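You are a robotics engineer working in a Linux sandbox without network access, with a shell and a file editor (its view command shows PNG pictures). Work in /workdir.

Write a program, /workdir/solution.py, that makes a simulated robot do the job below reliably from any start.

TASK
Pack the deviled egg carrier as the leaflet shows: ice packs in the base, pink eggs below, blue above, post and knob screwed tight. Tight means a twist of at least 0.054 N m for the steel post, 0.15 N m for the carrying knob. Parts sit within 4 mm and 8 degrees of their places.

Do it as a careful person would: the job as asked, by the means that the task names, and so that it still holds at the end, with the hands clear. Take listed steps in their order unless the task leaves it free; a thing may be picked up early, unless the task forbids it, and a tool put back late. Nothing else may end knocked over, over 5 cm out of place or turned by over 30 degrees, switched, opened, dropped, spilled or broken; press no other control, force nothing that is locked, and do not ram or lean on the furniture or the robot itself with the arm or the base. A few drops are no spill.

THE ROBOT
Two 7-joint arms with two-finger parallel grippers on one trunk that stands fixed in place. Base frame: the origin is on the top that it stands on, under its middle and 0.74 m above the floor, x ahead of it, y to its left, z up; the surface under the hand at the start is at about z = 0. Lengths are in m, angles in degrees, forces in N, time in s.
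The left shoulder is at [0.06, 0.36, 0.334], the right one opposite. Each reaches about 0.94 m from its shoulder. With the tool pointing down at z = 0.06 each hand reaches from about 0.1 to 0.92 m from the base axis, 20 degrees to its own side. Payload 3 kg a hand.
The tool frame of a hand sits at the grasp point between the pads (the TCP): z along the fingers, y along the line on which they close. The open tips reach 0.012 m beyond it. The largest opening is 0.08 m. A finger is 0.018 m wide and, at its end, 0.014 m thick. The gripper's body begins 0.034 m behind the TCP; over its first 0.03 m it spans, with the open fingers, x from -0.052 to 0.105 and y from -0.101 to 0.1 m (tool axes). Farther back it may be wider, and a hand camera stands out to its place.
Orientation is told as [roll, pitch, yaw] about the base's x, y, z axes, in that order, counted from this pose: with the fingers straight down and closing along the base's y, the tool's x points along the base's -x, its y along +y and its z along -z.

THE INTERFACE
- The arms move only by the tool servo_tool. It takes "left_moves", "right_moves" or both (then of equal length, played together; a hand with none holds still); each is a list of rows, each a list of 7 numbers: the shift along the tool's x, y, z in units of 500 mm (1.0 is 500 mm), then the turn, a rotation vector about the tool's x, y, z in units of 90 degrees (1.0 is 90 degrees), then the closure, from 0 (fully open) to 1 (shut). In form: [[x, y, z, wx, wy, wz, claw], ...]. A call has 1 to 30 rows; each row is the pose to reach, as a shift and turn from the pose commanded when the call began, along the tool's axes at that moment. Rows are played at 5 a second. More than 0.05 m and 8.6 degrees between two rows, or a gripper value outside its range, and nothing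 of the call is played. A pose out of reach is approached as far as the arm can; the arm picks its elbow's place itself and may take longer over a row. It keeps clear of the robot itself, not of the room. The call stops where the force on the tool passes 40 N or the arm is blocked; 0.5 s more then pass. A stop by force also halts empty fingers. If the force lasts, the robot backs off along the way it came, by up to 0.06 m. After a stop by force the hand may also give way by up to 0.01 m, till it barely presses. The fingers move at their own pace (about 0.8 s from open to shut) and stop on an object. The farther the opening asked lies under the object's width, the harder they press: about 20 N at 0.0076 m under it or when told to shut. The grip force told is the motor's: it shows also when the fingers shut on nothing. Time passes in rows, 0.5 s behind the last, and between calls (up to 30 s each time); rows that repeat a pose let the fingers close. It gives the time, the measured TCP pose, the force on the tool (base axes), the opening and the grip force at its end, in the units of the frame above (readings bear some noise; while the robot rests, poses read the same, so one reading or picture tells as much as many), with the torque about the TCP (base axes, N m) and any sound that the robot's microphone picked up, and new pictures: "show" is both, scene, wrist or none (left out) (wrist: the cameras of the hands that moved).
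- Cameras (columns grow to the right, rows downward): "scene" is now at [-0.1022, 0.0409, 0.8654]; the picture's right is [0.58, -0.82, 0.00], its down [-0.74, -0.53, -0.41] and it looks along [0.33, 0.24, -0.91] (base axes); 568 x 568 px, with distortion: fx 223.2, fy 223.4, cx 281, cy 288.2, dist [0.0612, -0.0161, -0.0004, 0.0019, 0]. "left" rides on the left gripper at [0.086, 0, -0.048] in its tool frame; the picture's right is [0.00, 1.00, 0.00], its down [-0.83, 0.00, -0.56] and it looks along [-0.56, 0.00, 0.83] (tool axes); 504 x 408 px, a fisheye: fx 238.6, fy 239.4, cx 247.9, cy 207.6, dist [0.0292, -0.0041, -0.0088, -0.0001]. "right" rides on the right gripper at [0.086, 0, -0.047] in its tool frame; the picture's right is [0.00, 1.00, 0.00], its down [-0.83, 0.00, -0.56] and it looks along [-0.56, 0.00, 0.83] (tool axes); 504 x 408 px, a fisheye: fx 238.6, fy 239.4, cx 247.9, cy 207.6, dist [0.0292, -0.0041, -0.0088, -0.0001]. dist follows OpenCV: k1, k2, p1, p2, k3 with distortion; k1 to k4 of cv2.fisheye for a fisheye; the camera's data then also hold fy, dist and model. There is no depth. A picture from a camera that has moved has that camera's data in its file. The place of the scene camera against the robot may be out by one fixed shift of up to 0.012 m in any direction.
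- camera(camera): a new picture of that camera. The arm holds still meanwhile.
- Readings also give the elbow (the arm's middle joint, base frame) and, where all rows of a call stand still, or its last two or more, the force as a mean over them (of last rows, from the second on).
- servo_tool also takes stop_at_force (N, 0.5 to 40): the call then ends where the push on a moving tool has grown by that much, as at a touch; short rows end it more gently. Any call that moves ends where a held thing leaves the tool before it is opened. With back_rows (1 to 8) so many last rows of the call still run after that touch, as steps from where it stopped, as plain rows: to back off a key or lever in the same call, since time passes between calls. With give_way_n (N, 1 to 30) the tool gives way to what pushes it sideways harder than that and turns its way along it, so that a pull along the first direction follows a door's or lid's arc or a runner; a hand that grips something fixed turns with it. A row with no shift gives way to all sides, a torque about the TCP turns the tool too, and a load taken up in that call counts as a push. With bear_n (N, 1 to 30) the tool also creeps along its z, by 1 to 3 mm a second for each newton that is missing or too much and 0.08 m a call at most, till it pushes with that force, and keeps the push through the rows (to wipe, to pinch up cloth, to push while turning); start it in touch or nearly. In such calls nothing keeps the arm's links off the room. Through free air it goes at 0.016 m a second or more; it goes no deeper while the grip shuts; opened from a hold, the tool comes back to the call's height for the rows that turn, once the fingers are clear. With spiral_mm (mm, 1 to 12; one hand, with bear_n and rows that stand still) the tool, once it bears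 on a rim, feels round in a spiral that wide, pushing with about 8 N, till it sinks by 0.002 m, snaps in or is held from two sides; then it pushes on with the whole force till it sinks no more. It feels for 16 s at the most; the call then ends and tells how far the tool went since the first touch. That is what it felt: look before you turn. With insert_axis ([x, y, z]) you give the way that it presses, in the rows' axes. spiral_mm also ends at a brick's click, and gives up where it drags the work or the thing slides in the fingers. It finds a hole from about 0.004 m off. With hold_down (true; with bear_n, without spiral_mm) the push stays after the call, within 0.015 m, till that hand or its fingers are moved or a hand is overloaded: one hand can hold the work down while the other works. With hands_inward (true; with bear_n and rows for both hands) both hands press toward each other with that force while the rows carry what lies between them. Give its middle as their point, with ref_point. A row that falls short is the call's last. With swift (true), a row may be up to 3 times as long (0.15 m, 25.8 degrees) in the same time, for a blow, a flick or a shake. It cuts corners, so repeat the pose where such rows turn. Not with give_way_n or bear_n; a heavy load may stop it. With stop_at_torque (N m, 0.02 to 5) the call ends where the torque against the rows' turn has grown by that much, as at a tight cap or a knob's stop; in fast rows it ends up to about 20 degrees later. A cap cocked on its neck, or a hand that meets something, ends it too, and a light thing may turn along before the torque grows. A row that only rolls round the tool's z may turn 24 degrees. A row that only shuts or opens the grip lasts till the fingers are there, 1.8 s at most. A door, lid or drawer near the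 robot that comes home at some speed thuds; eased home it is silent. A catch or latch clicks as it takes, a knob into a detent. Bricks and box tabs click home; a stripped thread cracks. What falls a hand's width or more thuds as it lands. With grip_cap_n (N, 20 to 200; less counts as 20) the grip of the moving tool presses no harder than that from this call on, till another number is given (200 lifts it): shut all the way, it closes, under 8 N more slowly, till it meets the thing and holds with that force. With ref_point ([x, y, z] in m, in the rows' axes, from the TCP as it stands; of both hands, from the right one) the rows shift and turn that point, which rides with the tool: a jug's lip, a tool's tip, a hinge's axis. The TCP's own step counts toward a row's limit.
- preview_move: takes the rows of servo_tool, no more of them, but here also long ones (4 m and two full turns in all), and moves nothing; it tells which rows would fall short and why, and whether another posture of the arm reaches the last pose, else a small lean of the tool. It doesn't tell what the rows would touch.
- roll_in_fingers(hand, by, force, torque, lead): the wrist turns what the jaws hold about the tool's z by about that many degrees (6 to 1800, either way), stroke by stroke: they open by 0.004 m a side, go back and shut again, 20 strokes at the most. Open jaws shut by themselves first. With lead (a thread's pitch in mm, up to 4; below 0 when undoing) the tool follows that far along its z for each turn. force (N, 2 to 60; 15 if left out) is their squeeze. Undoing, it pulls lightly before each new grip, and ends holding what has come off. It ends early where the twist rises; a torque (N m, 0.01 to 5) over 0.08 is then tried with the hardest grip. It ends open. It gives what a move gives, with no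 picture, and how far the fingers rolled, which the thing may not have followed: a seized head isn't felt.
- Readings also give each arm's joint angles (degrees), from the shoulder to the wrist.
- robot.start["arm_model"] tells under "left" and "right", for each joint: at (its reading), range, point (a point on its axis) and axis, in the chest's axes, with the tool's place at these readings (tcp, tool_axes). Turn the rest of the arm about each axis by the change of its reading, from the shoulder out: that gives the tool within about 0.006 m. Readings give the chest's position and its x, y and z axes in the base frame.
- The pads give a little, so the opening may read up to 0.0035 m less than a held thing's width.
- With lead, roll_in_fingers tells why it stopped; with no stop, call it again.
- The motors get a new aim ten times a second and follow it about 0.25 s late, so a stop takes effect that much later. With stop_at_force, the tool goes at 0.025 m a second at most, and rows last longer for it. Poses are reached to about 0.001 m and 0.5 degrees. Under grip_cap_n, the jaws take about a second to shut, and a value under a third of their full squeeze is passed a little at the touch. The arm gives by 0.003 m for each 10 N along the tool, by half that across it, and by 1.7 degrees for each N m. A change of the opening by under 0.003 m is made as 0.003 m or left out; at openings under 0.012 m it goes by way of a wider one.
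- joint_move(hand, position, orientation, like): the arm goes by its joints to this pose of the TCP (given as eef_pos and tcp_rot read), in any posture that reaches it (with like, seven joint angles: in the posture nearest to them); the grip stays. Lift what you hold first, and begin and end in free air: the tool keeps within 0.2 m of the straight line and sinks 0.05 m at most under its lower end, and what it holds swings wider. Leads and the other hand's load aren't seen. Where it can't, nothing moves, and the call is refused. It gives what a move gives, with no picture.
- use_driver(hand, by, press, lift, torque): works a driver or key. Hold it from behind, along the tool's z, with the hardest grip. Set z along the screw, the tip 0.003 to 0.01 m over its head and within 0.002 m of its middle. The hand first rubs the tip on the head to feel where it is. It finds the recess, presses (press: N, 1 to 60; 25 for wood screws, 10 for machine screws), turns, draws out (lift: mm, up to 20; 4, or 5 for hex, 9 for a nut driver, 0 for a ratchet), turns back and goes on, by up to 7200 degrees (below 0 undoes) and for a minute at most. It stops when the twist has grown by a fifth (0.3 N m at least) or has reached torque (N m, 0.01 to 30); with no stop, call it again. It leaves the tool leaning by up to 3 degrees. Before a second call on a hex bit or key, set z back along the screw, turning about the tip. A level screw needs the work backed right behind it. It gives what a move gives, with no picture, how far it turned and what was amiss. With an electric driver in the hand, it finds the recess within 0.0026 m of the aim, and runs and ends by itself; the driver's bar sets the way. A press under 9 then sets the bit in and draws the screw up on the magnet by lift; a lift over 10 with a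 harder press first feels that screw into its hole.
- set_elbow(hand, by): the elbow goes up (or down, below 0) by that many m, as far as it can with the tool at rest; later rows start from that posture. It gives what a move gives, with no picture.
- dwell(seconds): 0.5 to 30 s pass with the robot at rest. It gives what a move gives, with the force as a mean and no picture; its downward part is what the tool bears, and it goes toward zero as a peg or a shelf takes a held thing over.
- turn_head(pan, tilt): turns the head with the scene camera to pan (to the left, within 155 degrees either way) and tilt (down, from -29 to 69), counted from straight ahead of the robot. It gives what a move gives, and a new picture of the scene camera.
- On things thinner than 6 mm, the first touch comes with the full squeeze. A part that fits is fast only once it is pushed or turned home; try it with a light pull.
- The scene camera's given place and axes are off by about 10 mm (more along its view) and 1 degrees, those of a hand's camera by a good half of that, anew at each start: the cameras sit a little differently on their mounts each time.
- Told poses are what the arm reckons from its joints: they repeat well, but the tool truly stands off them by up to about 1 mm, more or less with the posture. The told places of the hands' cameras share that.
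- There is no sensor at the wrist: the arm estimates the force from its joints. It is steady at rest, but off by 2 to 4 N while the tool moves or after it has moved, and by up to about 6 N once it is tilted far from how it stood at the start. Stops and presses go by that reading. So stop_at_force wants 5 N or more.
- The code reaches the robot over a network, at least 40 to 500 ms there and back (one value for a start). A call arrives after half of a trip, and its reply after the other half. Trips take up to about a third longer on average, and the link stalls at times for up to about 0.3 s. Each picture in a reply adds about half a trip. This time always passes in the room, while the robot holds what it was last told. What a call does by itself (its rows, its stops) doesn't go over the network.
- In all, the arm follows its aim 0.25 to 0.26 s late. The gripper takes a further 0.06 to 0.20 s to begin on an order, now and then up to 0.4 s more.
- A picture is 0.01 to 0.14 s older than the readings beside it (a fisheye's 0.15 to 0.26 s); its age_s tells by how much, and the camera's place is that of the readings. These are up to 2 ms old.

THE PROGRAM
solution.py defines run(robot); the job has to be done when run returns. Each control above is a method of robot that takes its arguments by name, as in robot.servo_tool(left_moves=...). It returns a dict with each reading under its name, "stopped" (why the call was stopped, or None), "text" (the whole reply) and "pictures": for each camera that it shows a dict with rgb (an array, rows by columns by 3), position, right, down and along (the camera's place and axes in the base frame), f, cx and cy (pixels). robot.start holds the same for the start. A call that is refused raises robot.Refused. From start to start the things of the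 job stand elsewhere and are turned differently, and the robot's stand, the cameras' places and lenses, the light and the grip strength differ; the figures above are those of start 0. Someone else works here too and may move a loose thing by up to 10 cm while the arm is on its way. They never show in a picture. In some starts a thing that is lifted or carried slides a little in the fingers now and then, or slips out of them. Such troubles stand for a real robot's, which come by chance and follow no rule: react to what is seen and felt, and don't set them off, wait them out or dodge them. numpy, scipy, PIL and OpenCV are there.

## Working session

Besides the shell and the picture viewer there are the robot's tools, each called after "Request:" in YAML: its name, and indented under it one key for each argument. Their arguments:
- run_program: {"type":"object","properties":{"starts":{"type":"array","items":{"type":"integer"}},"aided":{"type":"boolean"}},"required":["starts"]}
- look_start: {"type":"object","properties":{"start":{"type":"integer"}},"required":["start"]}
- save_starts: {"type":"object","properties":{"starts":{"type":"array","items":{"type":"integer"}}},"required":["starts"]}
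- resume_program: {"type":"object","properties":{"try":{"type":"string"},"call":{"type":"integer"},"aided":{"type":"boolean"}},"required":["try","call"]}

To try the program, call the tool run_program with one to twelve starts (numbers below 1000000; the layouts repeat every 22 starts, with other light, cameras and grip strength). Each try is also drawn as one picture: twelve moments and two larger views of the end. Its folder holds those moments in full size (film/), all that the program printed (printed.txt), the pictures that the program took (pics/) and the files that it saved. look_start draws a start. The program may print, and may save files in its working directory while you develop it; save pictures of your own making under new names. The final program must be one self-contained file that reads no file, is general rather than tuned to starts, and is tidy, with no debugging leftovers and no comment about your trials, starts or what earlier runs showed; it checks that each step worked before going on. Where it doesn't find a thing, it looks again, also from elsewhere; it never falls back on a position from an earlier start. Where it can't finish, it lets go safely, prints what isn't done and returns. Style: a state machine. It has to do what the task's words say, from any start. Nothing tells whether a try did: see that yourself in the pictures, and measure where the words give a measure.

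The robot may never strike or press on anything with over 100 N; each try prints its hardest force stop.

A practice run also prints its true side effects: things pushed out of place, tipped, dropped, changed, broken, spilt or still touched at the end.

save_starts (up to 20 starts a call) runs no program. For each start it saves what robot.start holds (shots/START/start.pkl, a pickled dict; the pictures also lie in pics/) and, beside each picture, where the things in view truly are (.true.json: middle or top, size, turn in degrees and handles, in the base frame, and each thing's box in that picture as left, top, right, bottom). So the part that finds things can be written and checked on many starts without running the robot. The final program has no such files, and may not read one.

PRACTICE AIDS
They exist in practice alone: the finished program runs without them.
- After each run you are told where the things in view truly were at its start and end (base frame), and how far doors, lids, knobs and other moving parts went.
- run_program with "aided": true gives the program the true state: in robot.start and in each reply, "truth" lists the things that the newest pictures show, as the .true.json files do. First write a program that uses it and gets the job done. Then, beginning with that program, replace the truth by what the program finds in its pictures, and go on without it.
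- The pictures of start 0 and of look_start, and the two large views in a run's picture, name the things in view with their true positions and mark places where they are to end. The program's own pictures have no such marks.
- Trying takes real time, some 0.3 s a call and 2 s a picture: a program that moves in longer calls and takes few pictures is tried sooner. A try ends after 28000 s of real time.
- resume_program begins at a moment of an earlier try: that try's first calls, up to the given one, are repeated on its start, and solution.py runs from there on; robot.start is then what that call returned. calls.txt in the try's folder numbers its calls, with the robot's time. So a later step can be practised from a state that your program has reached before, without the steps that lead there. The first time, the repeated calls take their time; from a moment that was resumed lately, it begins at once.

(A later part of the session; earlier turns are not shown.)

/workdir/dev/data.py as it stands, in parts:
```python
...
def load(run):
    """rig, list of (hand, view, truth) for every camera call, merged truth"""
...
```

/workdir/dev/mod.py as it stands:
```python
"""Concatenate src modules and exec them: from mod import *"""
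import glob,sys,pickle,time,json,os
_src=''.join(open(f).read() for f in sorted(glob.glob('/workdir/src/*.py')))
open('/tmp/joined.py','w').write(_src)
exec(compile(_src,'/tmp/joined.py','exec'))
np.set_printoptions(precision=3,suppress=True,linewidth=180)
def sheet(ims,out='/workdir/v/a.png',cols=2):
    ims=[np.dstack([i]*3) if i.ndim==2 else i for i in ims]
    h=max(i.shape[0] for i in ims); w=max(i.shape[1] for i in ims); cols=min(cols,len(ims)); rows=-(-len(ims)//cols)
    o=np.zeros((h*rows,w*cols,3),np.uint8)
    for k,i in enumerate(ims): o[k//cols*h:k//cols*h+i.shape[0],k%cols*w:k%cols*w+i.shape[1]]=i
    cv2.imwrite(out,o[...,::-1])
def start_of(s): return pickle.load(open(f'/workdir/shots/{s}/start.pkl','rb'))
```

Request:
run_program:
  starts: [334,1,4,6,10,15,16,21]
  aided: true

```text
start 334: the program ran to its end; ended at 665 s after 385 calls; force stops 0; side effects: none; picture: runs/051_start334/film.png
truly, at the start (base frame, m): carrier base middle [0.299, 0.429, 0.017], turned -89.0 degrees; ice pack middle [0.416, 0.44, 0.01], turned -94.0 degrees; ice pack middle [0.485, 0.416, 0.01], turned -93.0 degrees; egg tray middle [0.28, 0.229, 0.021], turned -84.0 degrees; pink deviled egg middle [0.158, 0.643, 0.019], turned -118.0 degrees; pink deviled egg middle [0.082, 0.666, 0.016], turned 28.0 degrees; pink deviled egg middle [0.339, 0.574, 0.026], turned -88.0 degrees; pink deviled egg middle [0.376, 0.782, 0.016], turned -124.0 degrees; egg tray middle [0.435, 0.265, 0.021], turned -90.0 degrees; blue deviled egg middle [0.176, 0.549, 0.026], turned -33.0 degrees; blue deviled egg middle [0.265, 0.781, 0.016], turned 58.0 degrees; blue deviled egg middle [0.39, 0.663, 0.026], turned -40.0 degrees; blue deviled egg middle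 [0.405, 0.572, 0.026], turned -95.0 degrees; clear cover middle [0.514, 0.027, 0.054], turned -159.0 degrees; steel post middle [0.177, 0.043, 0.066], turned -119.0 degrees; carrying knob middle [0.167, 0.208, 0.017], turned -66.0 degrees
truly, at the end (base frame, m): carrier base middle [0.411, 0.45, 0.017], turned -91.0 degrees; egg tray middle [0.41, 0.451, 0.049], turned -91.0 degrees; pink deviled egg middle [0.288, 0.548, 0.026], turned 136.0 degrees; pink deviled egg middle [0.448, 0.488, 0.047], turned 89.0 degrees; pink deviled egg middle [0.339, 0.574, 0.026], turned -88.0 degrees; pink deviled egg middle [0.375, 0.49, 0.047], turned -91.0 degrees; egg tray middle [0.435, 0.264, 0.021], turned -90.0 degrees; blue deviled egg middle [0.176, 0.549, 0.026], turned -33.0 degrees; blue deviled egg middle [0.39, 0.663, 0.026], turned -40.0 degrees; blue deviled egg middle [0.405, 0.572, 0.026], turned -95.0 degrees; clear cover middle [0.514, 0.027, 0.054], turned -159.0 degrees; steel post middle [0.177, 0.043, 0.066], turned -119.0 degrees; carrying knob middle [0.167, 0.208, 0.017], turned -66.0 degrees; leaflet middle [0.619, 0.431, 0.133], turned -90.0 degrees; serving board middle [0.307, 0.612, 0.005], turned -91.0 degrees
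  111 s  trouble in put: DROP ice pack [-0. 35. 19.] tilt 168
  232 s  trouble in put: DROP base [ 11. -52.  17.] tilt 0
  344 s  trouble in take: the tray has slipped out of the fingers
  409 s  trouble in put: DROP tray [-144.   74.   41.] tilt 13
  560 s  trouble in put: DROP pink egg [ 94. 126.  26.] tilt 0
calls 386 real 981 cpu 71 MB 286

start 1: the program ran to its end; ended at 396 s after 309 calls; force stops 0; side effects: none; picture: runs/051_start1/film.png
truly, at the start (base frame, m): carrier base middle [0.226, 0.15, 0.017], turned -86.0 degrees; ice pack middle [0.349, 0.133, 0.01], turned -97.0 degrees; ice pack middle [0.428, 0.093, 0.01], turned -92.0 degrees; egg tray middle [0.221, -0.045, 0.021], turned -103.0 degrees; pink deviled egg middle [0.077, 0.196, 0.016], turned 150.0 degrees; pink deviled egg middle [0.269, 0.293, 0.026], turned -99.0 degrees; pink deviled egg middle [0.25, 0.38, 0.026], turned 112.0 degrees; pink deviled egg middle [0.519, 0.423, 0.016], turned 124.0 degrees; egg tray middle [0.393, -0.068, 0.021], turned -91.0 degrees; blue deviled egg middle [0.25, 0.463, 0.016], turned 44.0 degrees; blue deviled egg middle [0.19, 0.296, 0.026], turned -111.0 degrees; blue deviled egg middle [0.342, 0.382, 0.026], turned 75.0 degrees; blue deviled egg middle [0.375, 0.293, 0.026], turned 161.0 degrees; clear cover middle [0.485, -0.242, 0.054], turned -94.0 degrees; steel post middle [0.209, -0.282, 0.066], turned -86.0 degrees; carrying knob middle [0.146, -0.173, 0.017], turned -141.0 degrees
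truly, at the end (base frame, m): carrier base middle [0.226, 0.15, 0.017], turned -86.0 degrees; ice pack middle [0.193, 0.148, 0.022], turned -70.0 degrees; ice pack middle [0.428, 0.093, 0.01], turned -92.0 degrees; egg tray middle [0.221, -0.045, 0.021], turned -103.0 degrees; pink deviled egg middle [0.077, 0.196, 0.016], turned 150.0 degrees; pink deviled egg middle [0.269, 0.293, 0.026], turned -99.0 degrees; pink deviled egg middle [0.25, 0.38, 0.026], turned 112.0 degrees; pink deviled egg middle [0.519, 0.423, 0.016], turned 124.0 degrees; egg tray middle [0.393, -0.068, 0.021], turned -91.0 degrees; blue deviled egg middle [0.25, 0.463, 0.016], turned 44.0 degrees; blue deviled egg middle [0.19, 0.296, 0.026], turned -111.0 degrees; blue deviled egg middle [0.342, 0.382, 0.026], turned 75.0 degrees; blue deviled egg middle [0.375, 0.293, 0.026], turned 161.0 degrees; clear cover middle [0.485, -0.242, 0.054], turned -94.0 degrees; steel post middle [0.209, -0.282, 0.066], turned -86.0 degrees; carrying knob middle [0.146, -0.173, 0.017], turned -141.0 degrees
  105 s  trouble in put: DROP ice pack [-6. 31. 22.] tilt 0
  390 s  not done: ice pack, ice pack, lower tray, pink egg, pink egg, pink egg, pink egg, post, upper tray, b
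calls 310 real 695 cpu 33 MB 244

start 4: the program ran to its end; ended at 620 s after 349 calls; force stops 0; side effects: none; picture: runs/051_start4/film.png
truly, at the start (base frame, m): carrier base middle [0.299, 0.429, 0.017], turned -89.0 degrees; ice pack middle [0.416, 0.439, 0.01], turned -94.0 degrees; ice pack middle [0.485, 0.416, 0.01], turned -93.0 degrees; egg tray middle [0.28, 0.229, 0.021], turned -84.0 degrees; pink deviled egg middle [0.158, 0.643, 0.019], turned -118.0 degrees; pink deviled egg middle [0.082, 0.666, 0.016], turned 28.0 degrees; pink deviled egg middle [0.339, 0.574, 0.026], turned -88.0 degrees; pink deviled egg middle [0.376, 0.782, 0.016], turned -124.0 degrees; egg tray middle [0.435, 0.265, 0.021], turned -90.0 degrees; blue deviled egg middle [0.176, 0.549, 0.026], turned -33.0 degrees; blue deviled egg middle [0.265, 0.781, 0.016], turned 58.0 degrees; blue deviled egg middle [0.39, 0.663, 0.026], turned -40.0 degrees; blue deviled egg middle [0.405, 0.572, 0.026], turned -95.0 degrees; clear cover middle [0.514, 0.027, 0.054], turned -159.0 degrees; steel post middle [0.177, 0.043, 0.066], turned -119.0 degrees; carrying knob middle [0.167, 0.208, 0.017], turned -66.0 degrees
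truly, at the end (base frame, m): carrier base middle [0.41, 0.45, 0.017], turned -91.0 degrees; egg tray middle [0.28, 0.229, 0.021], turned -84.0 degrees; pink deviled egg middle [0.446, 0.489, 0.047], turned 90.0 degrees; pink deviled egg middle [0.082, 0.666, 0.016], turned 28.0 degrees; pink deviled egg middle [0.339, 0.574, 0.026], turned -88.0 degrees; pink deviled egg middle [0.375, 0.489, 0.047], turned -91.0 degrees; egg tray middle [0.41, 0.451, 0.049], turned -90.0 degrees; blue deviled egg middle [0.176, 0.549, 0.026], turned -33.0 degrees; blue deviled egg middle [0.393, 0.679, 0.026], turned -6.0 degrees; blue deviled egg middle [0.407, 0.569, 0.026], turned -97.0 degrees; clear cover middle [0.514, 0.027, 0.054], turned -159.0 degrees; steel post middle [0.177, 0.043, 0.066], turned -119.0 degrees; carrying knob middle [0.167, 0.208, 0.017], turned -66.0 degrees; leaflet middle [0.619, 0.43, 0.133], turned -90.0 degrees; serving board middle [0.307, 0.612, 0.005], turned -91.0 degrees
  113 s  trouble in put: DROP ice pack [-1. 35. 16.] tilt 0
  236 s  trouble in put: DROP base [  6. -50.  17.] tilt 0
  357 s  trouble in put: DROP tray [-55.  -9.  55.] tilt 0
  475 s  trouble in put: DROP pink egg [169.  32.  26.] tilt 0
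calls 350 real 947 cpu 64 MB 288

start 6: the program ran to its end; ended at 644 s after 373 calls; force stops 0; side effects: none; picture: runs/051_start6/film.png
truly, at the start (base frame, m): carrier base middle [0.307, 0.55, 0.017], turned -90.0 degrees; ice pack middle [0.418, 0.572, 0.01], turned -82.0 degrees; ice pack middle [0.489, 0.556, 0.01], turned -85.0 degrees; egg tray middle [0.234, 0.347, 0.021], turned -94.0 degrees; pink deviled egg middle [0.454, 0.9, 0.016], turned 151.0 degrees; pink deviled egg middle [0.124, 0.523, 0.016], turned -177.0 degrees; pink deviled egg middle [0.323, 0.78, 0.026], turned 135.0 degrees; pink deviled egg middle [0.294, 0.895, 0.016], turned -172.0 degrees; egg tray middle [0.41, 0.344, 0.021], turned -76.0 degrees; blue deviled egg middle [0.338, 0.675, 0.026], turned -66.0 degrees; blue deviled egg middle [0.116, 0.661, 0.016], turned -8.0 degrees; blue deviled egg middle [0.535, 0.806, 0.016], turned -121.0 degrees; blue deviled egg middle [0.413, 0.777, 0.026], turned -142.0 degrees; clear cover middle [0.509, 0.131, 0.054], turned 82.0 degrees; steel post middle [0.244, 0.151, 0.066], turned -94.0 degrees; carrying knob middle [0.35, 0.178, 0.017], turned 150.0 degrees
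truly, at the end (base frame, m): carrier base middle [0.382, 0.538, 0.017], turned 89.0 degrees; egg tray middle [0.234, 0.347, 0.021], turned -94.0 degrees; pink deviled egg middle [0.346, 0.499, 0.047], turned 89.0 degrees; pink deviled egg middle [0.124, 0.523, 0.016], turned -177.0 degrees; pink deviled egg middle [0.418, 0.499, 0.047], turned 90.0 degrees; egg tray middle [0.382, 0.539, 0.049], turned -90.0 degrees; blue deviled egg middle [0.338, 0.675, 0.026], turned -66.0 degrees; blue deviled egg middle [0.116, 0.661, 0.016], turned -8.0 degrees; blue deviled egg middle [0.535, 0.806, 0.016], turned -121.0 degrees; blue deviled egg middle [0.303, 0.739, 0.026], turned -121.0 degrees; clear cover middle [0.509, 0.131, 0.054], turned 82.0 degrees; steel post middle [0.244, 0.151, 0.066], turned -94.0 degrees; carrying knob middle [0.35, 0.178, 0.017], turned 150.0 degrees; serving board middle [0.352, 0.73, 0.005], turned -90.0 degrees; leaflet middle [0.625, 0.545, 0.133], turned -90.0 degrees; wooden block middle [0.244, 0.151, 0.017], turned -94.0 degrees
  103 s  trouble in put: DROP ice pack [ 0. 37. 19.] tilt 166
  227 s  trouble in put: DROP base [  1. -36.  18.] tilt 0
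  286 s  trouble in take: the fingers did not get down to the grip
  420 s  trouble in put: DROP tray [129.  22.  42.] tilt 15
  540 s  trouble in put: DROP pink egg [-200.   -1.   26.] tilt 0
calls 374 real 972 cpu 67 MB 289

start 10: the program ran to its end; ended at 853 s after 400 calls; force stops 0; side effects: none; picture: runs/051_start10/film.png
truly, at the start (base frame, m): carrier base middle [0.3, 0.445, 0.017], turned -92.0 degrees; ice pack middle [0.423, 0.454, 0.01], turned -90.0 degrees; ice pack middle [0.474, 0.445, 0.01], turned -88.0 degrees; egg tray middle [0.259, 0.274, 0.021], turned -94.0 degrees; pink deviled egg middle [0.155, 0.454, 0.016], turned -3.0 degrees; pink deviled egg middle [0.23, 0.703, 0.026], turned 155.0 degrees; pink deviled egg middle [0.415, 0.588, 0.026], turned 17.0 degrees; pink deviled egg middle [0.451, 0.667, 0.026], turned -94.0 degrees; egg tray middle [0.427, 0.269, 0.021], turned -83.0 degrees; blue deviled egg middle [0.406, 0.786, 0.016], turned -41.0 degrees; blue deviled egg middle [0.18, 0.606, 0.016], turned 6.0 degrees; blue deviled egg middle [0.324, 0.66, 0.026], turned 144.0 degrees; blue deviled egg middle [0.607, 0.708, 0.016], turned -160.0 degrees; clear cover middle [0.443, 0.037, 0.054], turned -22.0 degrees; steel post middle [0.297, 0.041, 0.066], turned -85.0 degrees; carrying knob middle [0.046, 0.203, 0.017], turned 115.0 degrees
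truly, at the end (base frame, m): carrier base middle [0.328, 0.457, 0.017], turned -109.0 degrees; ice pack middle [0.351, 0.503, 0.022], turned -19.0 degrees; ice pack middle [0.298, 0.464, 0.031], turned 67.0 degrees; egg tray middle [0.259, 0.274, 0.021], turned -94.0 degrees; pink deviled egg middle [0.155, 0.454, 0.016], turned -3.0 degrees; pink deviled egg middle [0.23, 0.703, 0.026], turned 155.0 degrees; pink deviled egg middle [0.415, 0.588, 0.026], turned 17.0 degrees; pink deviled egg middle [0.451, 0.667, 0.026], turned -94.0 degrees; egg tray middle [0.1, 0.736, 0.021], turned 90.0 degrees; blue deviled egg middle [0.406, 0.786, 0.016], turned -41.0 degrees; blue deviled egg middle [0.18, 0.606, 0.016], turned 6.0 degrees; blue deviled egg middle [0.324, 0.66, 0.026], turned 144.0 degrees; blue deviled egg middle [0.607, 0.708, 0.016], turned -160.0 degrees; clear cover middle [0.443, 0.037, 0.054], turned -22.0 degrees; steel post middle [0.297, 0.041, 0.066], turned -85.0 degrees; carrying knob middle [0.046, 0.203, 0.017], turned 115.0 degrees
  129 s  trouble in put: DROP ice pack [48. -6. 32.] tilt 58
  276 s  trouble in drag: the ice pack is not where it was
  358 s  trouble in drag: the ice pack is not where it was
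  444 s  trouble in drag: the ice pack is not where it was
  568 s  trouble in choose: no way is found to bring the ice pack to its place
  659 s  trouble in put: the ice pack does not go down into its place
  765 s  trouble in take: the ice pack is not where it was
  848 s  trouble in drag: the ice pack is not where it was
  848 s  not done: ice pack, lower tray, pink egg, pink egg, pink egg, pink egg, post, upper tray, blue egg, b
calls 401 real 1150 cpu 94 MB 741

start 15: the program ran to its end; ended at 624 s after 365 calls; force stops 0; side effects: none; picture: runs/051_start15/film.png
truly, at the start (base frame, m): carrier base middle [0.286, 0.542, 0.017], turned -92.0 degrees; ice pack middle [0.413, 0.533, 0.01], turned -102.0 degrees; ice pack middle [0.478, 0.564, 0.01], turned -90.0 degrees; egg tray middle [0.256, 0.36, 0.021], turned -78.0 degrees; pink deviled egg middle [0.125, 0.537, 0.016], turned 5.0 degrees; pink deviled egg middle [0.172, 0.776, 0.016], turned -28.0 degrees; pink deviled egg middle [0.38, 0.745, 0.026], turned -145.0 degrees; pink deviled egg middle [0.455, 0.885, 0.016], turned -144.0 degrees; egg tray middle [0.441, 0.358, 0.021], turned -88.0 degrees; blue deviled egg middle [0.169, 0.621, 0.016], turned 88.0 degrees; blue deviled egg middle [0.304, 0.899, 0.016], turned 89.0 degrees; blue deviled egg middle [0.238, 0.666, 0.026], turned 3.0 degrees; blue deviled egg middle [0.455, 0.682, 0.026], turned -93.0 degrees; clear cover middle [0.426, 0.159, 0.054], turned 1.0 degrees; steel post middle [0.286, 0.127, 0.066], turned -58.0 degrees; carrying knob middle [0.205, 0.189, 0.017], turned -160.0 degrees
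truly, at the end (base frame, m): carrier base middle [0.369, 0.549, 0.017], turned -92.0 degrees; egg tray middle [0.256, 0.36, 0.021], turned -78.0 degrees; pink deviled egg middle [0.125, 0.537, 0.016], turned 5.0 degrees; pink deviled egg middle [0.172, 0.776, 0.016], turned -28.0 degrees; pink deviled egg middle [0.405, 0.588, 0.047], turned -90.0 degrees; pink deviled egg middle [0.334, 0.589, 0.047], turned 89.0 degrees; egg tray middle [0.368, 0.55, 0.049], turned -91.0 degrees; blue deviled egg middle [0.169, 0.621, 0.016], turned 88.0 degrees; blue deviled egg middle [0.304, 0.899, 0.016], turned 89.0 degrees; blue deviled egg middle [0.238, 0.666, 0.026], turned 3.0 degrees; blue deviled egg middle [0.455, 0.682, 0.026], turned -93.0 degrees; clear cover middle [0.426, 0.159, 0.054], turned 1.0 degrees; steel post middle [0.286, 0.127, 0.066], turned -58.0 degrees; carrying knob middle [0.205, 0.189, 0.017], turned -160.0 degrees; serving board middle [0.355, 0.718, 0.005], turned -89.0 degrees; leaflet middle [0.627, 0.495, 0.133], turned -89.0 degrees
  103 s  trouble in take: the fingers did not get down to the grip
  170 s  trouble in put: DROP ice pack [-1. 35. 16.] tilt 180
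  283 s  trouble in put: DROP base [  8. -71.  17.] tilt 0
  399 s  trouble in put: DROP tray [-118.  -59.   42.] tilt 18
  523 s  trouble in put: DROP pink egg [102.  11.  26.] tilt 0
calls 366 real 959 cpu 68 MB 321

start 16: the program ran to its end; ended at 465 s after 342 calls; force stops 0; side effects: none; picture: runs/051_start16/film.png
truly, at the start (base frame, m): carrier base middle [0.283, 0.443, 0.017], turned -89.0 degrees; ice pack middle [0.421, 0.399, 0.01], turned -93.0 degrees; ice pack middle [0.48, 0.463, 0.01], turned -89.0 degrees; egg tray middle [0.224, 0.257, 0.021], turned -52.0 degrees; pink deviled egg middle [0.474, 0.759, 0.016], turned 107.0 degrees; pink deviled egg middle [0.208, 0.779, 0.016], turned -135.0 degrees; pink deviled egg middle [0.451, 0.667, 0.026], turned -94.0 degrees; egg tray middle [0.428, 0.241, 0.021], turned -84.0 degrees; blue deviled egg middle [0.244, 0.569, 0.026], turned -53.0 degrees; blue deviled egg middle [0.477, 0.588, 0.026], turned 40.0 degrees; blue deviled egg middle [0.376, 0.569, 0.026], turned -72.0 degrees; clear cover middle [0.547, 0.046, 0.054], turned -109.0 degrees; steel post middle [0.273, 0.117, 0.066], turned -80.0 degrees; carrying knob middle [0.138, 0.049, 0.017], turned -123.0 degrees; leaflet middle [0.621, 0.445, 0.133], turned -90.0 degrees; serving board middle [0.352, 0.63, 0.005], turned -90.0 degrees
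truly, at the end (base frame, m): carrier base middle [0.281, 0.442, 0.017], turned -89.0 degrees; ice pack middle [0.307, 0.433, 0.027], turned -93.0 degrees; ice pack middle [0.48, 0.463, 0.01], turned -89.0 degrees; egg tray middle [0.224, 0.257, 0.021], turned -52.0 degrees; pink deviled egg middle [0.474, 0.759, 0.016], turned 107.0 degrees; pink deviled egg middle [0.148, 0.527, 0.016], turned -58.0 degrees; pink deviled egg middle [0.208, 0.779, 0.016], turned -135.0 degrees; pink deviled egg middle [0.451, 0.667, 0.026], turned -94.0 degrees; egg tray middle [0.428, 0.241, 0.021], turned -84.0 degrees; blue deviled egg middle [0.244, 0.569, 0.026], turned -53.0 degrees; blue deviled egg middle [0.477, 0.588, 0.026], turned 40.0 degrees; blue deviled egg middle [0.376, 0.569, 0.026], turned -72.0 degrees; blue deviled egg middle [0.134, 0.638, 0.016], turned -96.0 degrees; clear cover middle [0.547, 0.046, 0.054], turned -109.0 degrees; steel post middle [0.273, 0.117, 0.066], turned -80.0 degrees; carrying knob middle [0.138, 0.049, 0.017], turned -123.0 degrees
  106 s  trouble in put: DROP ice pack [-11. -30.  32.] tilt 88
  154 s  not found: ice pack
  463 s  not done: ice pack, ice pack, lower tray, pink egg, pink egg, pink egg, pink egg, post, upper tray, b
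calls 343 real 767 cpu 45 MB 282

start 21: the program ran to its end; ended at 656 s after 378 calls; force stops 3, the hardest at 40 N; side effects: none; picture: runs/051_start21/film.png
truly, at the start (base frame, m): carrier base middle [0.257, 0.092, 0.017], turned -86.0 degrees; ice pack middle [0.368, 0.108, 0.01], turned -91.0 degrees; ice pack middle [0.433, 0.101, 0.01], turned -92.0 degrees; egg tray middle [0.186, -0.079, 0.021], turned -85.0 degrees; pink deviled egg middle [0.3, 0.307, 0.026], turned 57.0 degrees; pink deviled egg middle [0.271, 0.229, 0.026], turned -100.0 degrees; pink deviled egg middle [0.337, 0.227, 0.026], turned -88.0 degrees; pink deviled egg middle [0.513, 0.327, 0.016], turned -98.0 degrees; egg tray middle [0.372, -0.091, 0.021], turned -85.0 degrees; blue deviled egg middle [0.098, 0.159, 0.016], turned 35.0 degrees; blue deviled egg middle [0.201, 0.426, 0.016], turned -126.0 degrees; blue deviled egg middle [0.414, 0.408, 0.016], turned -20.0 degrees; blue deviled egg middle [0.403, 0.226, 0.026], turned -95.0 degrees; clear cover middle [0.345, -0.307, 0.054], turned -80.0 degrees; steel post middle [0.144, -0.213, 0.066], turned -86.0 degrees; carrying knob middle [0.488, -0.201, 0.017], turned -166.0 degrees
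truly, at the end (base frame, m): carrier base middle [0.225, 0.092, 0.017], turned -89.0 degrees; ice pack middle [0.373, 0.108, 0.015], turned -76.0 degrees; ice pack middle [0.435, 0.085, 0.01], turned -91.0 degrees; egg tray middle [0.186, -0.079, 0.021], turned -85.0 degrees; pink deviled egg middle [0.3, 0.307, 0.026], turned 57.0 degrees; pink deviled egg middle [0.271, 0.229, 0.026], turned -100.0 degrees; pink deviled egg middle [0.337, 0.227, 0.026], turned -88.0 degrees; pink deviled egg middle [0.513, 0.327, 0.016], turned -98.0 degrees; egg tray middle [0.372, -0.091, 0.021], turned -85.0 degrees; blue deviled egg middle [0.489, -0.285, 0.016], turned 48.0 degrees; blue deviled egg middle [0.201, 0.426, 0.016], turned -126.0 degrees; blue deviled egg middle [0.414, 0.408, 0.016], turned -20.0 degrees; blue deviled egg middle [0.403, 0.226, 0.026], turned -95.0 degrees; clear cover middle [0.345, -0.307, 0.054], turned -80.0 degrees; steel post middle [0.144, -0.213, 0.066], turned -86.0 degrees; carrying knob middle [0.488, -0.201, 0.017], turned -166.0 degrees
  119 s  trouble in put: DROP ice pack [   8. -135.   15.] tilt 90
  234 s  trouble in take: the fingers did not close on the ice pack
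  283 s  not found: ice pack
  334 s  not found: ice pack
  393 s  trouble in put: DROP base [ 2. 31. 17.] tilt 0
  461 s  trouble in take: the fingers did not close on the ice pack
  523 s  trouble in take: the fingers did not close on the ice pack
  583 s  trouble in take: the fingers did not close on the ice pack
  647 s  trouble in take: the fingers did not close on the ice pack
  647 s  not done: ice pack, ice pack, lower tray, pink egg, pink egg, pink egg, pink egg, post, upper tray, b
calls 379 real 968 cpu 77 MB 337
```

```bash
cd /workdir; cut -c1-150 runs/051_start21/notes.txt; python3 - <<'E'
import pickle
log=pickle.load(open('/workdir/runs/051_start21/log.pkl','rb'))
for i,(n,k,r) in enumerate(log):
    if isinstance(r,dict) and r.get('stopped') and 'changed by' not in r['stopped']: print(i,n,r['stopped'][:150])
E
cut -c1-130 runs/051_start1/notes.txt | head -9; cut -c1-130 runs/051_start6/notes.txt | sed -n 1,22p
```

```text
  45    87 s  PLAN right ice pack at [ 0.367  0.108 -0.   ] lean 0 width 0.029 cost 0.9 
  61   119 s  trouble in put: DROP ice pack [   8. -135.   15.] tilt 90
  92   167 s  PLAN left ice pack at [ 0.433  0.101 -0.   ] lean 0 width 0.000 cost 0.7 to [0.433 0.051]
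 104   190 s  ice pack is slid along
 104   190 s  PLAN left ice pack at [0.434 0.09  0.   ] lean 0 width 0.000 cost 1.1 to [0.434 0.06 ]
 114   203 s  ice pack is slid along
 114   203 s  PLAN right ice pack at [0.397 0.111 0.   ] lean 0 width 0.000 cost 0.2 to [0.382 0.111]
 127   225 s  ice pack is slid along
 127   225 s  PLAN right ice pack at [0.377 0.108 0.01 ] lean 0 width 0.029 cost 0.7 
 133   234 s  trouble in take: the fingers did not close on the ice pack
 165   283 s  not found: ice pack
 194   334 s  not found: ice pack
 194   334 s  PLAN right blue egg at [ 0.098  0.159 -0.   ] lean 15 width 0.045 cost 6.6 to [ 0.49  -0.285]
 213   372 s  blue egg is set down elsewhere
 213   372 s  PLAN right base at [ 0.258  0.092 -0.   ] lean 0 width 0.024 cost 0.3 to [0.21 0.09]
 226   393 s  trouble in put: DROP base [ 2. 31. 17.] tilt 0
 256   443 s  PLAN left ice pack at [0.376 0.109 0.007] lean 15 width 0.029 cost 0.9 
 263   461 s  trouble in take: the fingers did not close on the ice pack
 292   504 s  PLAN left ice pack at [0.373 0.105 0.002] lean 4 width 0.029 cost 0.5 
 299   523 s  trouble in take: the fingers did not close on the ice pack
 329   567 s  PLAN right ice pack at [0.378 0.109 0.005] lean 16 width 0.029 cost 1.6 
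 335   583 s  trouble in take: the fingers did not close on the ice pack
 367   633 s  PLAN right ice pack at [0.372 0.107 0.008] lean 18 width 0.029 cost 0.7 
 373   647 s  trouble in take: the fingers did not close on the ice pack
 373   647 s  not done: ice pack, ice pack, lower tray, pink egg, pink egg, pink egg, pink egg, post, upper tray, blue egg, blue egg, blue egg, blue e
100 servo_tool stopped in row 9 (left hand): the force on the tool passed its limit at 40 N (the readings are from after the stop); the commanded pose is now the mea
108 servo_tool stopped in row 3 (left hand): the force on the tool passed its limit at 40 N (the readings are from after the stop); the commanded pose is now the mea
110 servo_tool stopped in row 7 (left hand): the force on the tool passed its limit at 40 N (the readings are from after the stop); the commanded pose is now the mea
203 servo_tool stopped in row 1 (right hand): the held thing left the tool; the commanded pose is now the measured one
  42    75 s  PLAN right ice pack at [ 0.35   0.134 -0.   ] lean 0 width 0.029 cost 0.5 
  58   105 s  trouble in put: DROP ice pack [-6. 31. 22.] tilt 0
  86   150 s  PLAN right ice pack at [0.195 0.143 0.013] lean 3 width 0.000 cost 0.4 to [0.192 0.15 ]
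  96   170 s  ice pack is slid along
  96   170 s  PLAN right ice pack at [0.194 0.148 0.012] lean 3 width 0.000 cost 0.6 to [0.192 0.15 ]
 106   180 s  ice pack is slid along
 106   180 s  PLAN right ice pack at [0.193 0.148 0.012] lean 3 width 0.000 cost 0.6 to [0.192 0.15 ]
 116   190 s  ice pack is slid along
 116   190 s  PLAN right ice pack at [0.194 0.15  0.012] lean 3 width 0.000 cost 0.6 to [0.192 0.15 ]
  43    82 s  PLAN left ice pack at [ 0.417  0.573 -0.   ] lean 0 width 0.029 cost 1.2 
  55   103 s  trouble in put: DROP ice pack [ 0. 37. 19.] tilt 166
  81   147 s  ice pack is in place
  81   147 s  PLAN left ice pack at [ 0.489  0.556 -0.   ] lean 14 width 0.029 cost 3.8 to [0.089 0.751]
 100   186 s  ice pack is set down elsewhere
 100   186 s  PLAN left ice pack at [ 0.116  0.749 -0.   ] lean 0 width 0.029 cost 1.6 
 117   212 s     off by [ 0.4 -0.8 -1.4] mm, turned -0.0, tilted 1.5 True
 117   212 s     off by [ 0.4 -0.8 -1.4] mm, turned -0.0, tilted 1.5 True
 117   212 s  ice pack is in place
 117   212 s  PLAN left base at [ 0.306  0.548 -0.   ] lean 10 width 0.024 cost 0.5 to [0.38 0.54]
 128   227 s  trouble in put: DROP base [  1. -36.  18.] tilt 0
 153   265 s  PLAN left base at [ 0.334  0.542 -0.   ] lean 0 width 0.024 cost 0.8 to [0.37 0.55]
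 162   286 s  trouble in take: the fingers did not get down to the grip
 189   328 s  PLAN left base at [ 0.342  0.55  -0.001] lean 0 width 0.024 cost 2.2 to [0.38 0.54]
 208   365 s  base is set down elsewhere
 208   365 s  PLAN left tray at [ 0.41   0.345 -0.   ] lean 0 width 0.020 cost 0.3 
 220   394 s  PLAN left tray at [ 0.41   0.345 -0.   ] lean 0 width 0.020 cost 0.3 
 228   405 s  PLAN left tray at [ 0.41   0.345 -0.   ] lean 0 width 0.020 cost 0.4 
 240   420 s  trouble in put: DROP tray [129.  22.  42.] tilt 15
 266   462 s  PLAN left tray at [0.402 0.417 0.021] lean 4 width 0.020 cost 1.0 
 291   518 s     off by [ 0.4 -0.3  1.2] mm, turned 0.3, tilted 0.7 True
 291   518 s  lower tray is in place
```

```bash
cd /workdir && ls && wc -l src/*.py && python3 dev/calls.py 051_start21 88 116
```

```text
build.sh
dev
pics
runs
shots
show_truth.py
solution.py
src
start0
up.py
v
worlds
   209 src/a_arm.py
   162 src/b_room.py
   136 src/c_view.py
    65 src/d_parts.py
   241 src/e_find.py
   136 src/f_rig.py
   161 src/g_table.py
   355 src/h_plan.py
   154 src/i_steps.py
   289 src/j_work.py
   380 src/k_job.py
  2288 total
88 cam
89 164 joint r  p [337.0, 65.1, 271.7] [0.0, 15.3, 46.1] F [-1.3, 0.8, 0.7] w0.0 g17.9  
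90 cam
91 167 joint r  p [463.5, -186.2, 250.0] [-0.1, 0.0, 96.7] F [0.5, 0.1, 0.3] w0.0 g18.0  
92 cam
93 175 joint r  p [419.9, -500.0, 600.2] [0.1, -0.3, -0.2] F [0.1, -0.8, -1.8] w0.0 g17.8  
94 177 servo l 1r [0, 0, 0] w0  p [420.0, 330.3, 599.7] [-0.1, -0.1, 0.0] F [-0.7, -0.7, 0.9] w0.0 g26.7  
95 180 joint l  p [433.5, 101.3, 106.6] [0.0, 0.1, -33.0] F [-0.1, 0.2, 0.9] w0.0 g26.4  
96 cam
97 181 joint l  p [432.9, 101.2, 61.7] [0.0, 0.1, -33.0] F [0.5, 0.3, 0.7] w0.0 g26.6  
98 184 servo l 6r [0, 0, 45] w0 stop7.0 p [432.7, 101.4, 32.1] [0.0, 0.1, -32.5] F [-0.1, -1.2, 2.6] w0.0 g26.4 stopped in row 4 (left hand): the force on the tool changed by as much 
99 185 servo l 4r [0, 0, 15] w0 stop7.0 p [433.1, 101.3, 32.1] [0.0, 0.1, -32.5] F [-0.5, 0.0, 1.9] w0.0 g26.3 stopped in row 1 (left hand): the force on the tool changed by as much 
100 187 servo l 21r [-27, -42, 0] w0 bear7.0 inse[-0.0017453283658983088, -0.0, 0.9999984769132877] p [433.2, 89.4, 32.2] [0.0, 0.0, -32.5] F [0.3, -0.1, 1.5] w0.0 g0.5 stopped in row 9 (left hand): the force on the tool passed its limit a 
101 188 servo l 1r [0, 0, 0] w0  p [433.5, 89.5, 32.2] [0.0, 0.0, -32.5] F [0.5, -0.1, 1.3] w0.0 g0.1  
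102 189 servo l 4r [0, 0, -30] w0  p [433.3, 89.4, 62.3] [0.0, 0.0, -32.5] F [1.0, 0.2, 0.3] w0.0 g0.0  
103 190 joint l  p [433.9, 89.4, 107.0] [0.0, 0.0, -32.5] F [0.5, -0.6, 1.0] w0.0 g0.0  
104 cam
105 193 joint l  p [433.8, 89.8, 106.7] [0.1, 0.0, -2.5] F [-0.4, -0.1, 1.6] w0.0 g0.1  
106 cam
107 194 joint l  p [434.3, 90.5, 61.8] [0.0, 0.0, -1.7] F [0.6, -0.7, 2.3] w0.0 g0.1  
108 196 servo l 6r [0, 0, 45] w0 stop7.0 p [433.6, 91.5, 32.0] [0.0, 0.0, -1.7] F [-1.5, 0.1, 3.0] w0.0 g0.1 stopped in row 3 (left hand): the force on the tool passed its limit a 
109 197 servo l 4r [-1, -1, 15] w0 stop7.0 p [434.4, 91.0, 31.9] [0.0, 0.0, -1.7] F [-0.1, -0.2, 0.9] w0.0 g0.1 stopped in row 1 (left hand): the force on the tool changed by as much 
110 199 servo l 15r [-1, -30, 0] w0 bear7.0 inse[-0.0, -0.0, 1.0] p [434.6, 84.5, 32.0] [0.0, 0.0, -1.7] F [-0.3, 0.0, 1.1] w0.0 g0.1 stopped in row 7 (left hand): the force on the tool passed its limit a 
111 200 servo l 1r [0, 0, 0] w0  p [434.8, 84.6, 32.0] [0.0, 0.0, -1.7] F [-0.1, 0.0, 0.5] w0.0 g0.0  
112 202 servo l 4r [0, 0, -30] w0  p [434.3, 84.7, 61.9] [0.0, 0.0, -1.7] F [0.4, -1.7, 1.4] w0.0 g0.1  
113 203 joint l  p [434.7, 84.6, 106.6] [0.0, 0.0, -1.7] F [-0.5, 0.9, 0.9] w0.0 g0.1  
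114 cam
115 208 joint l  p [419.6, 330.5, 600.1] [0.0, 0.1, 0.0] F [0.6, -0.4, 0.2] w0.0 g0.1  
116 210 joint r  p [564.0, -190.5, 386.5] [-0.4, -0.1, 7.9] F [0.8, -2.1, 1.8] w0.0 g18.4  
```

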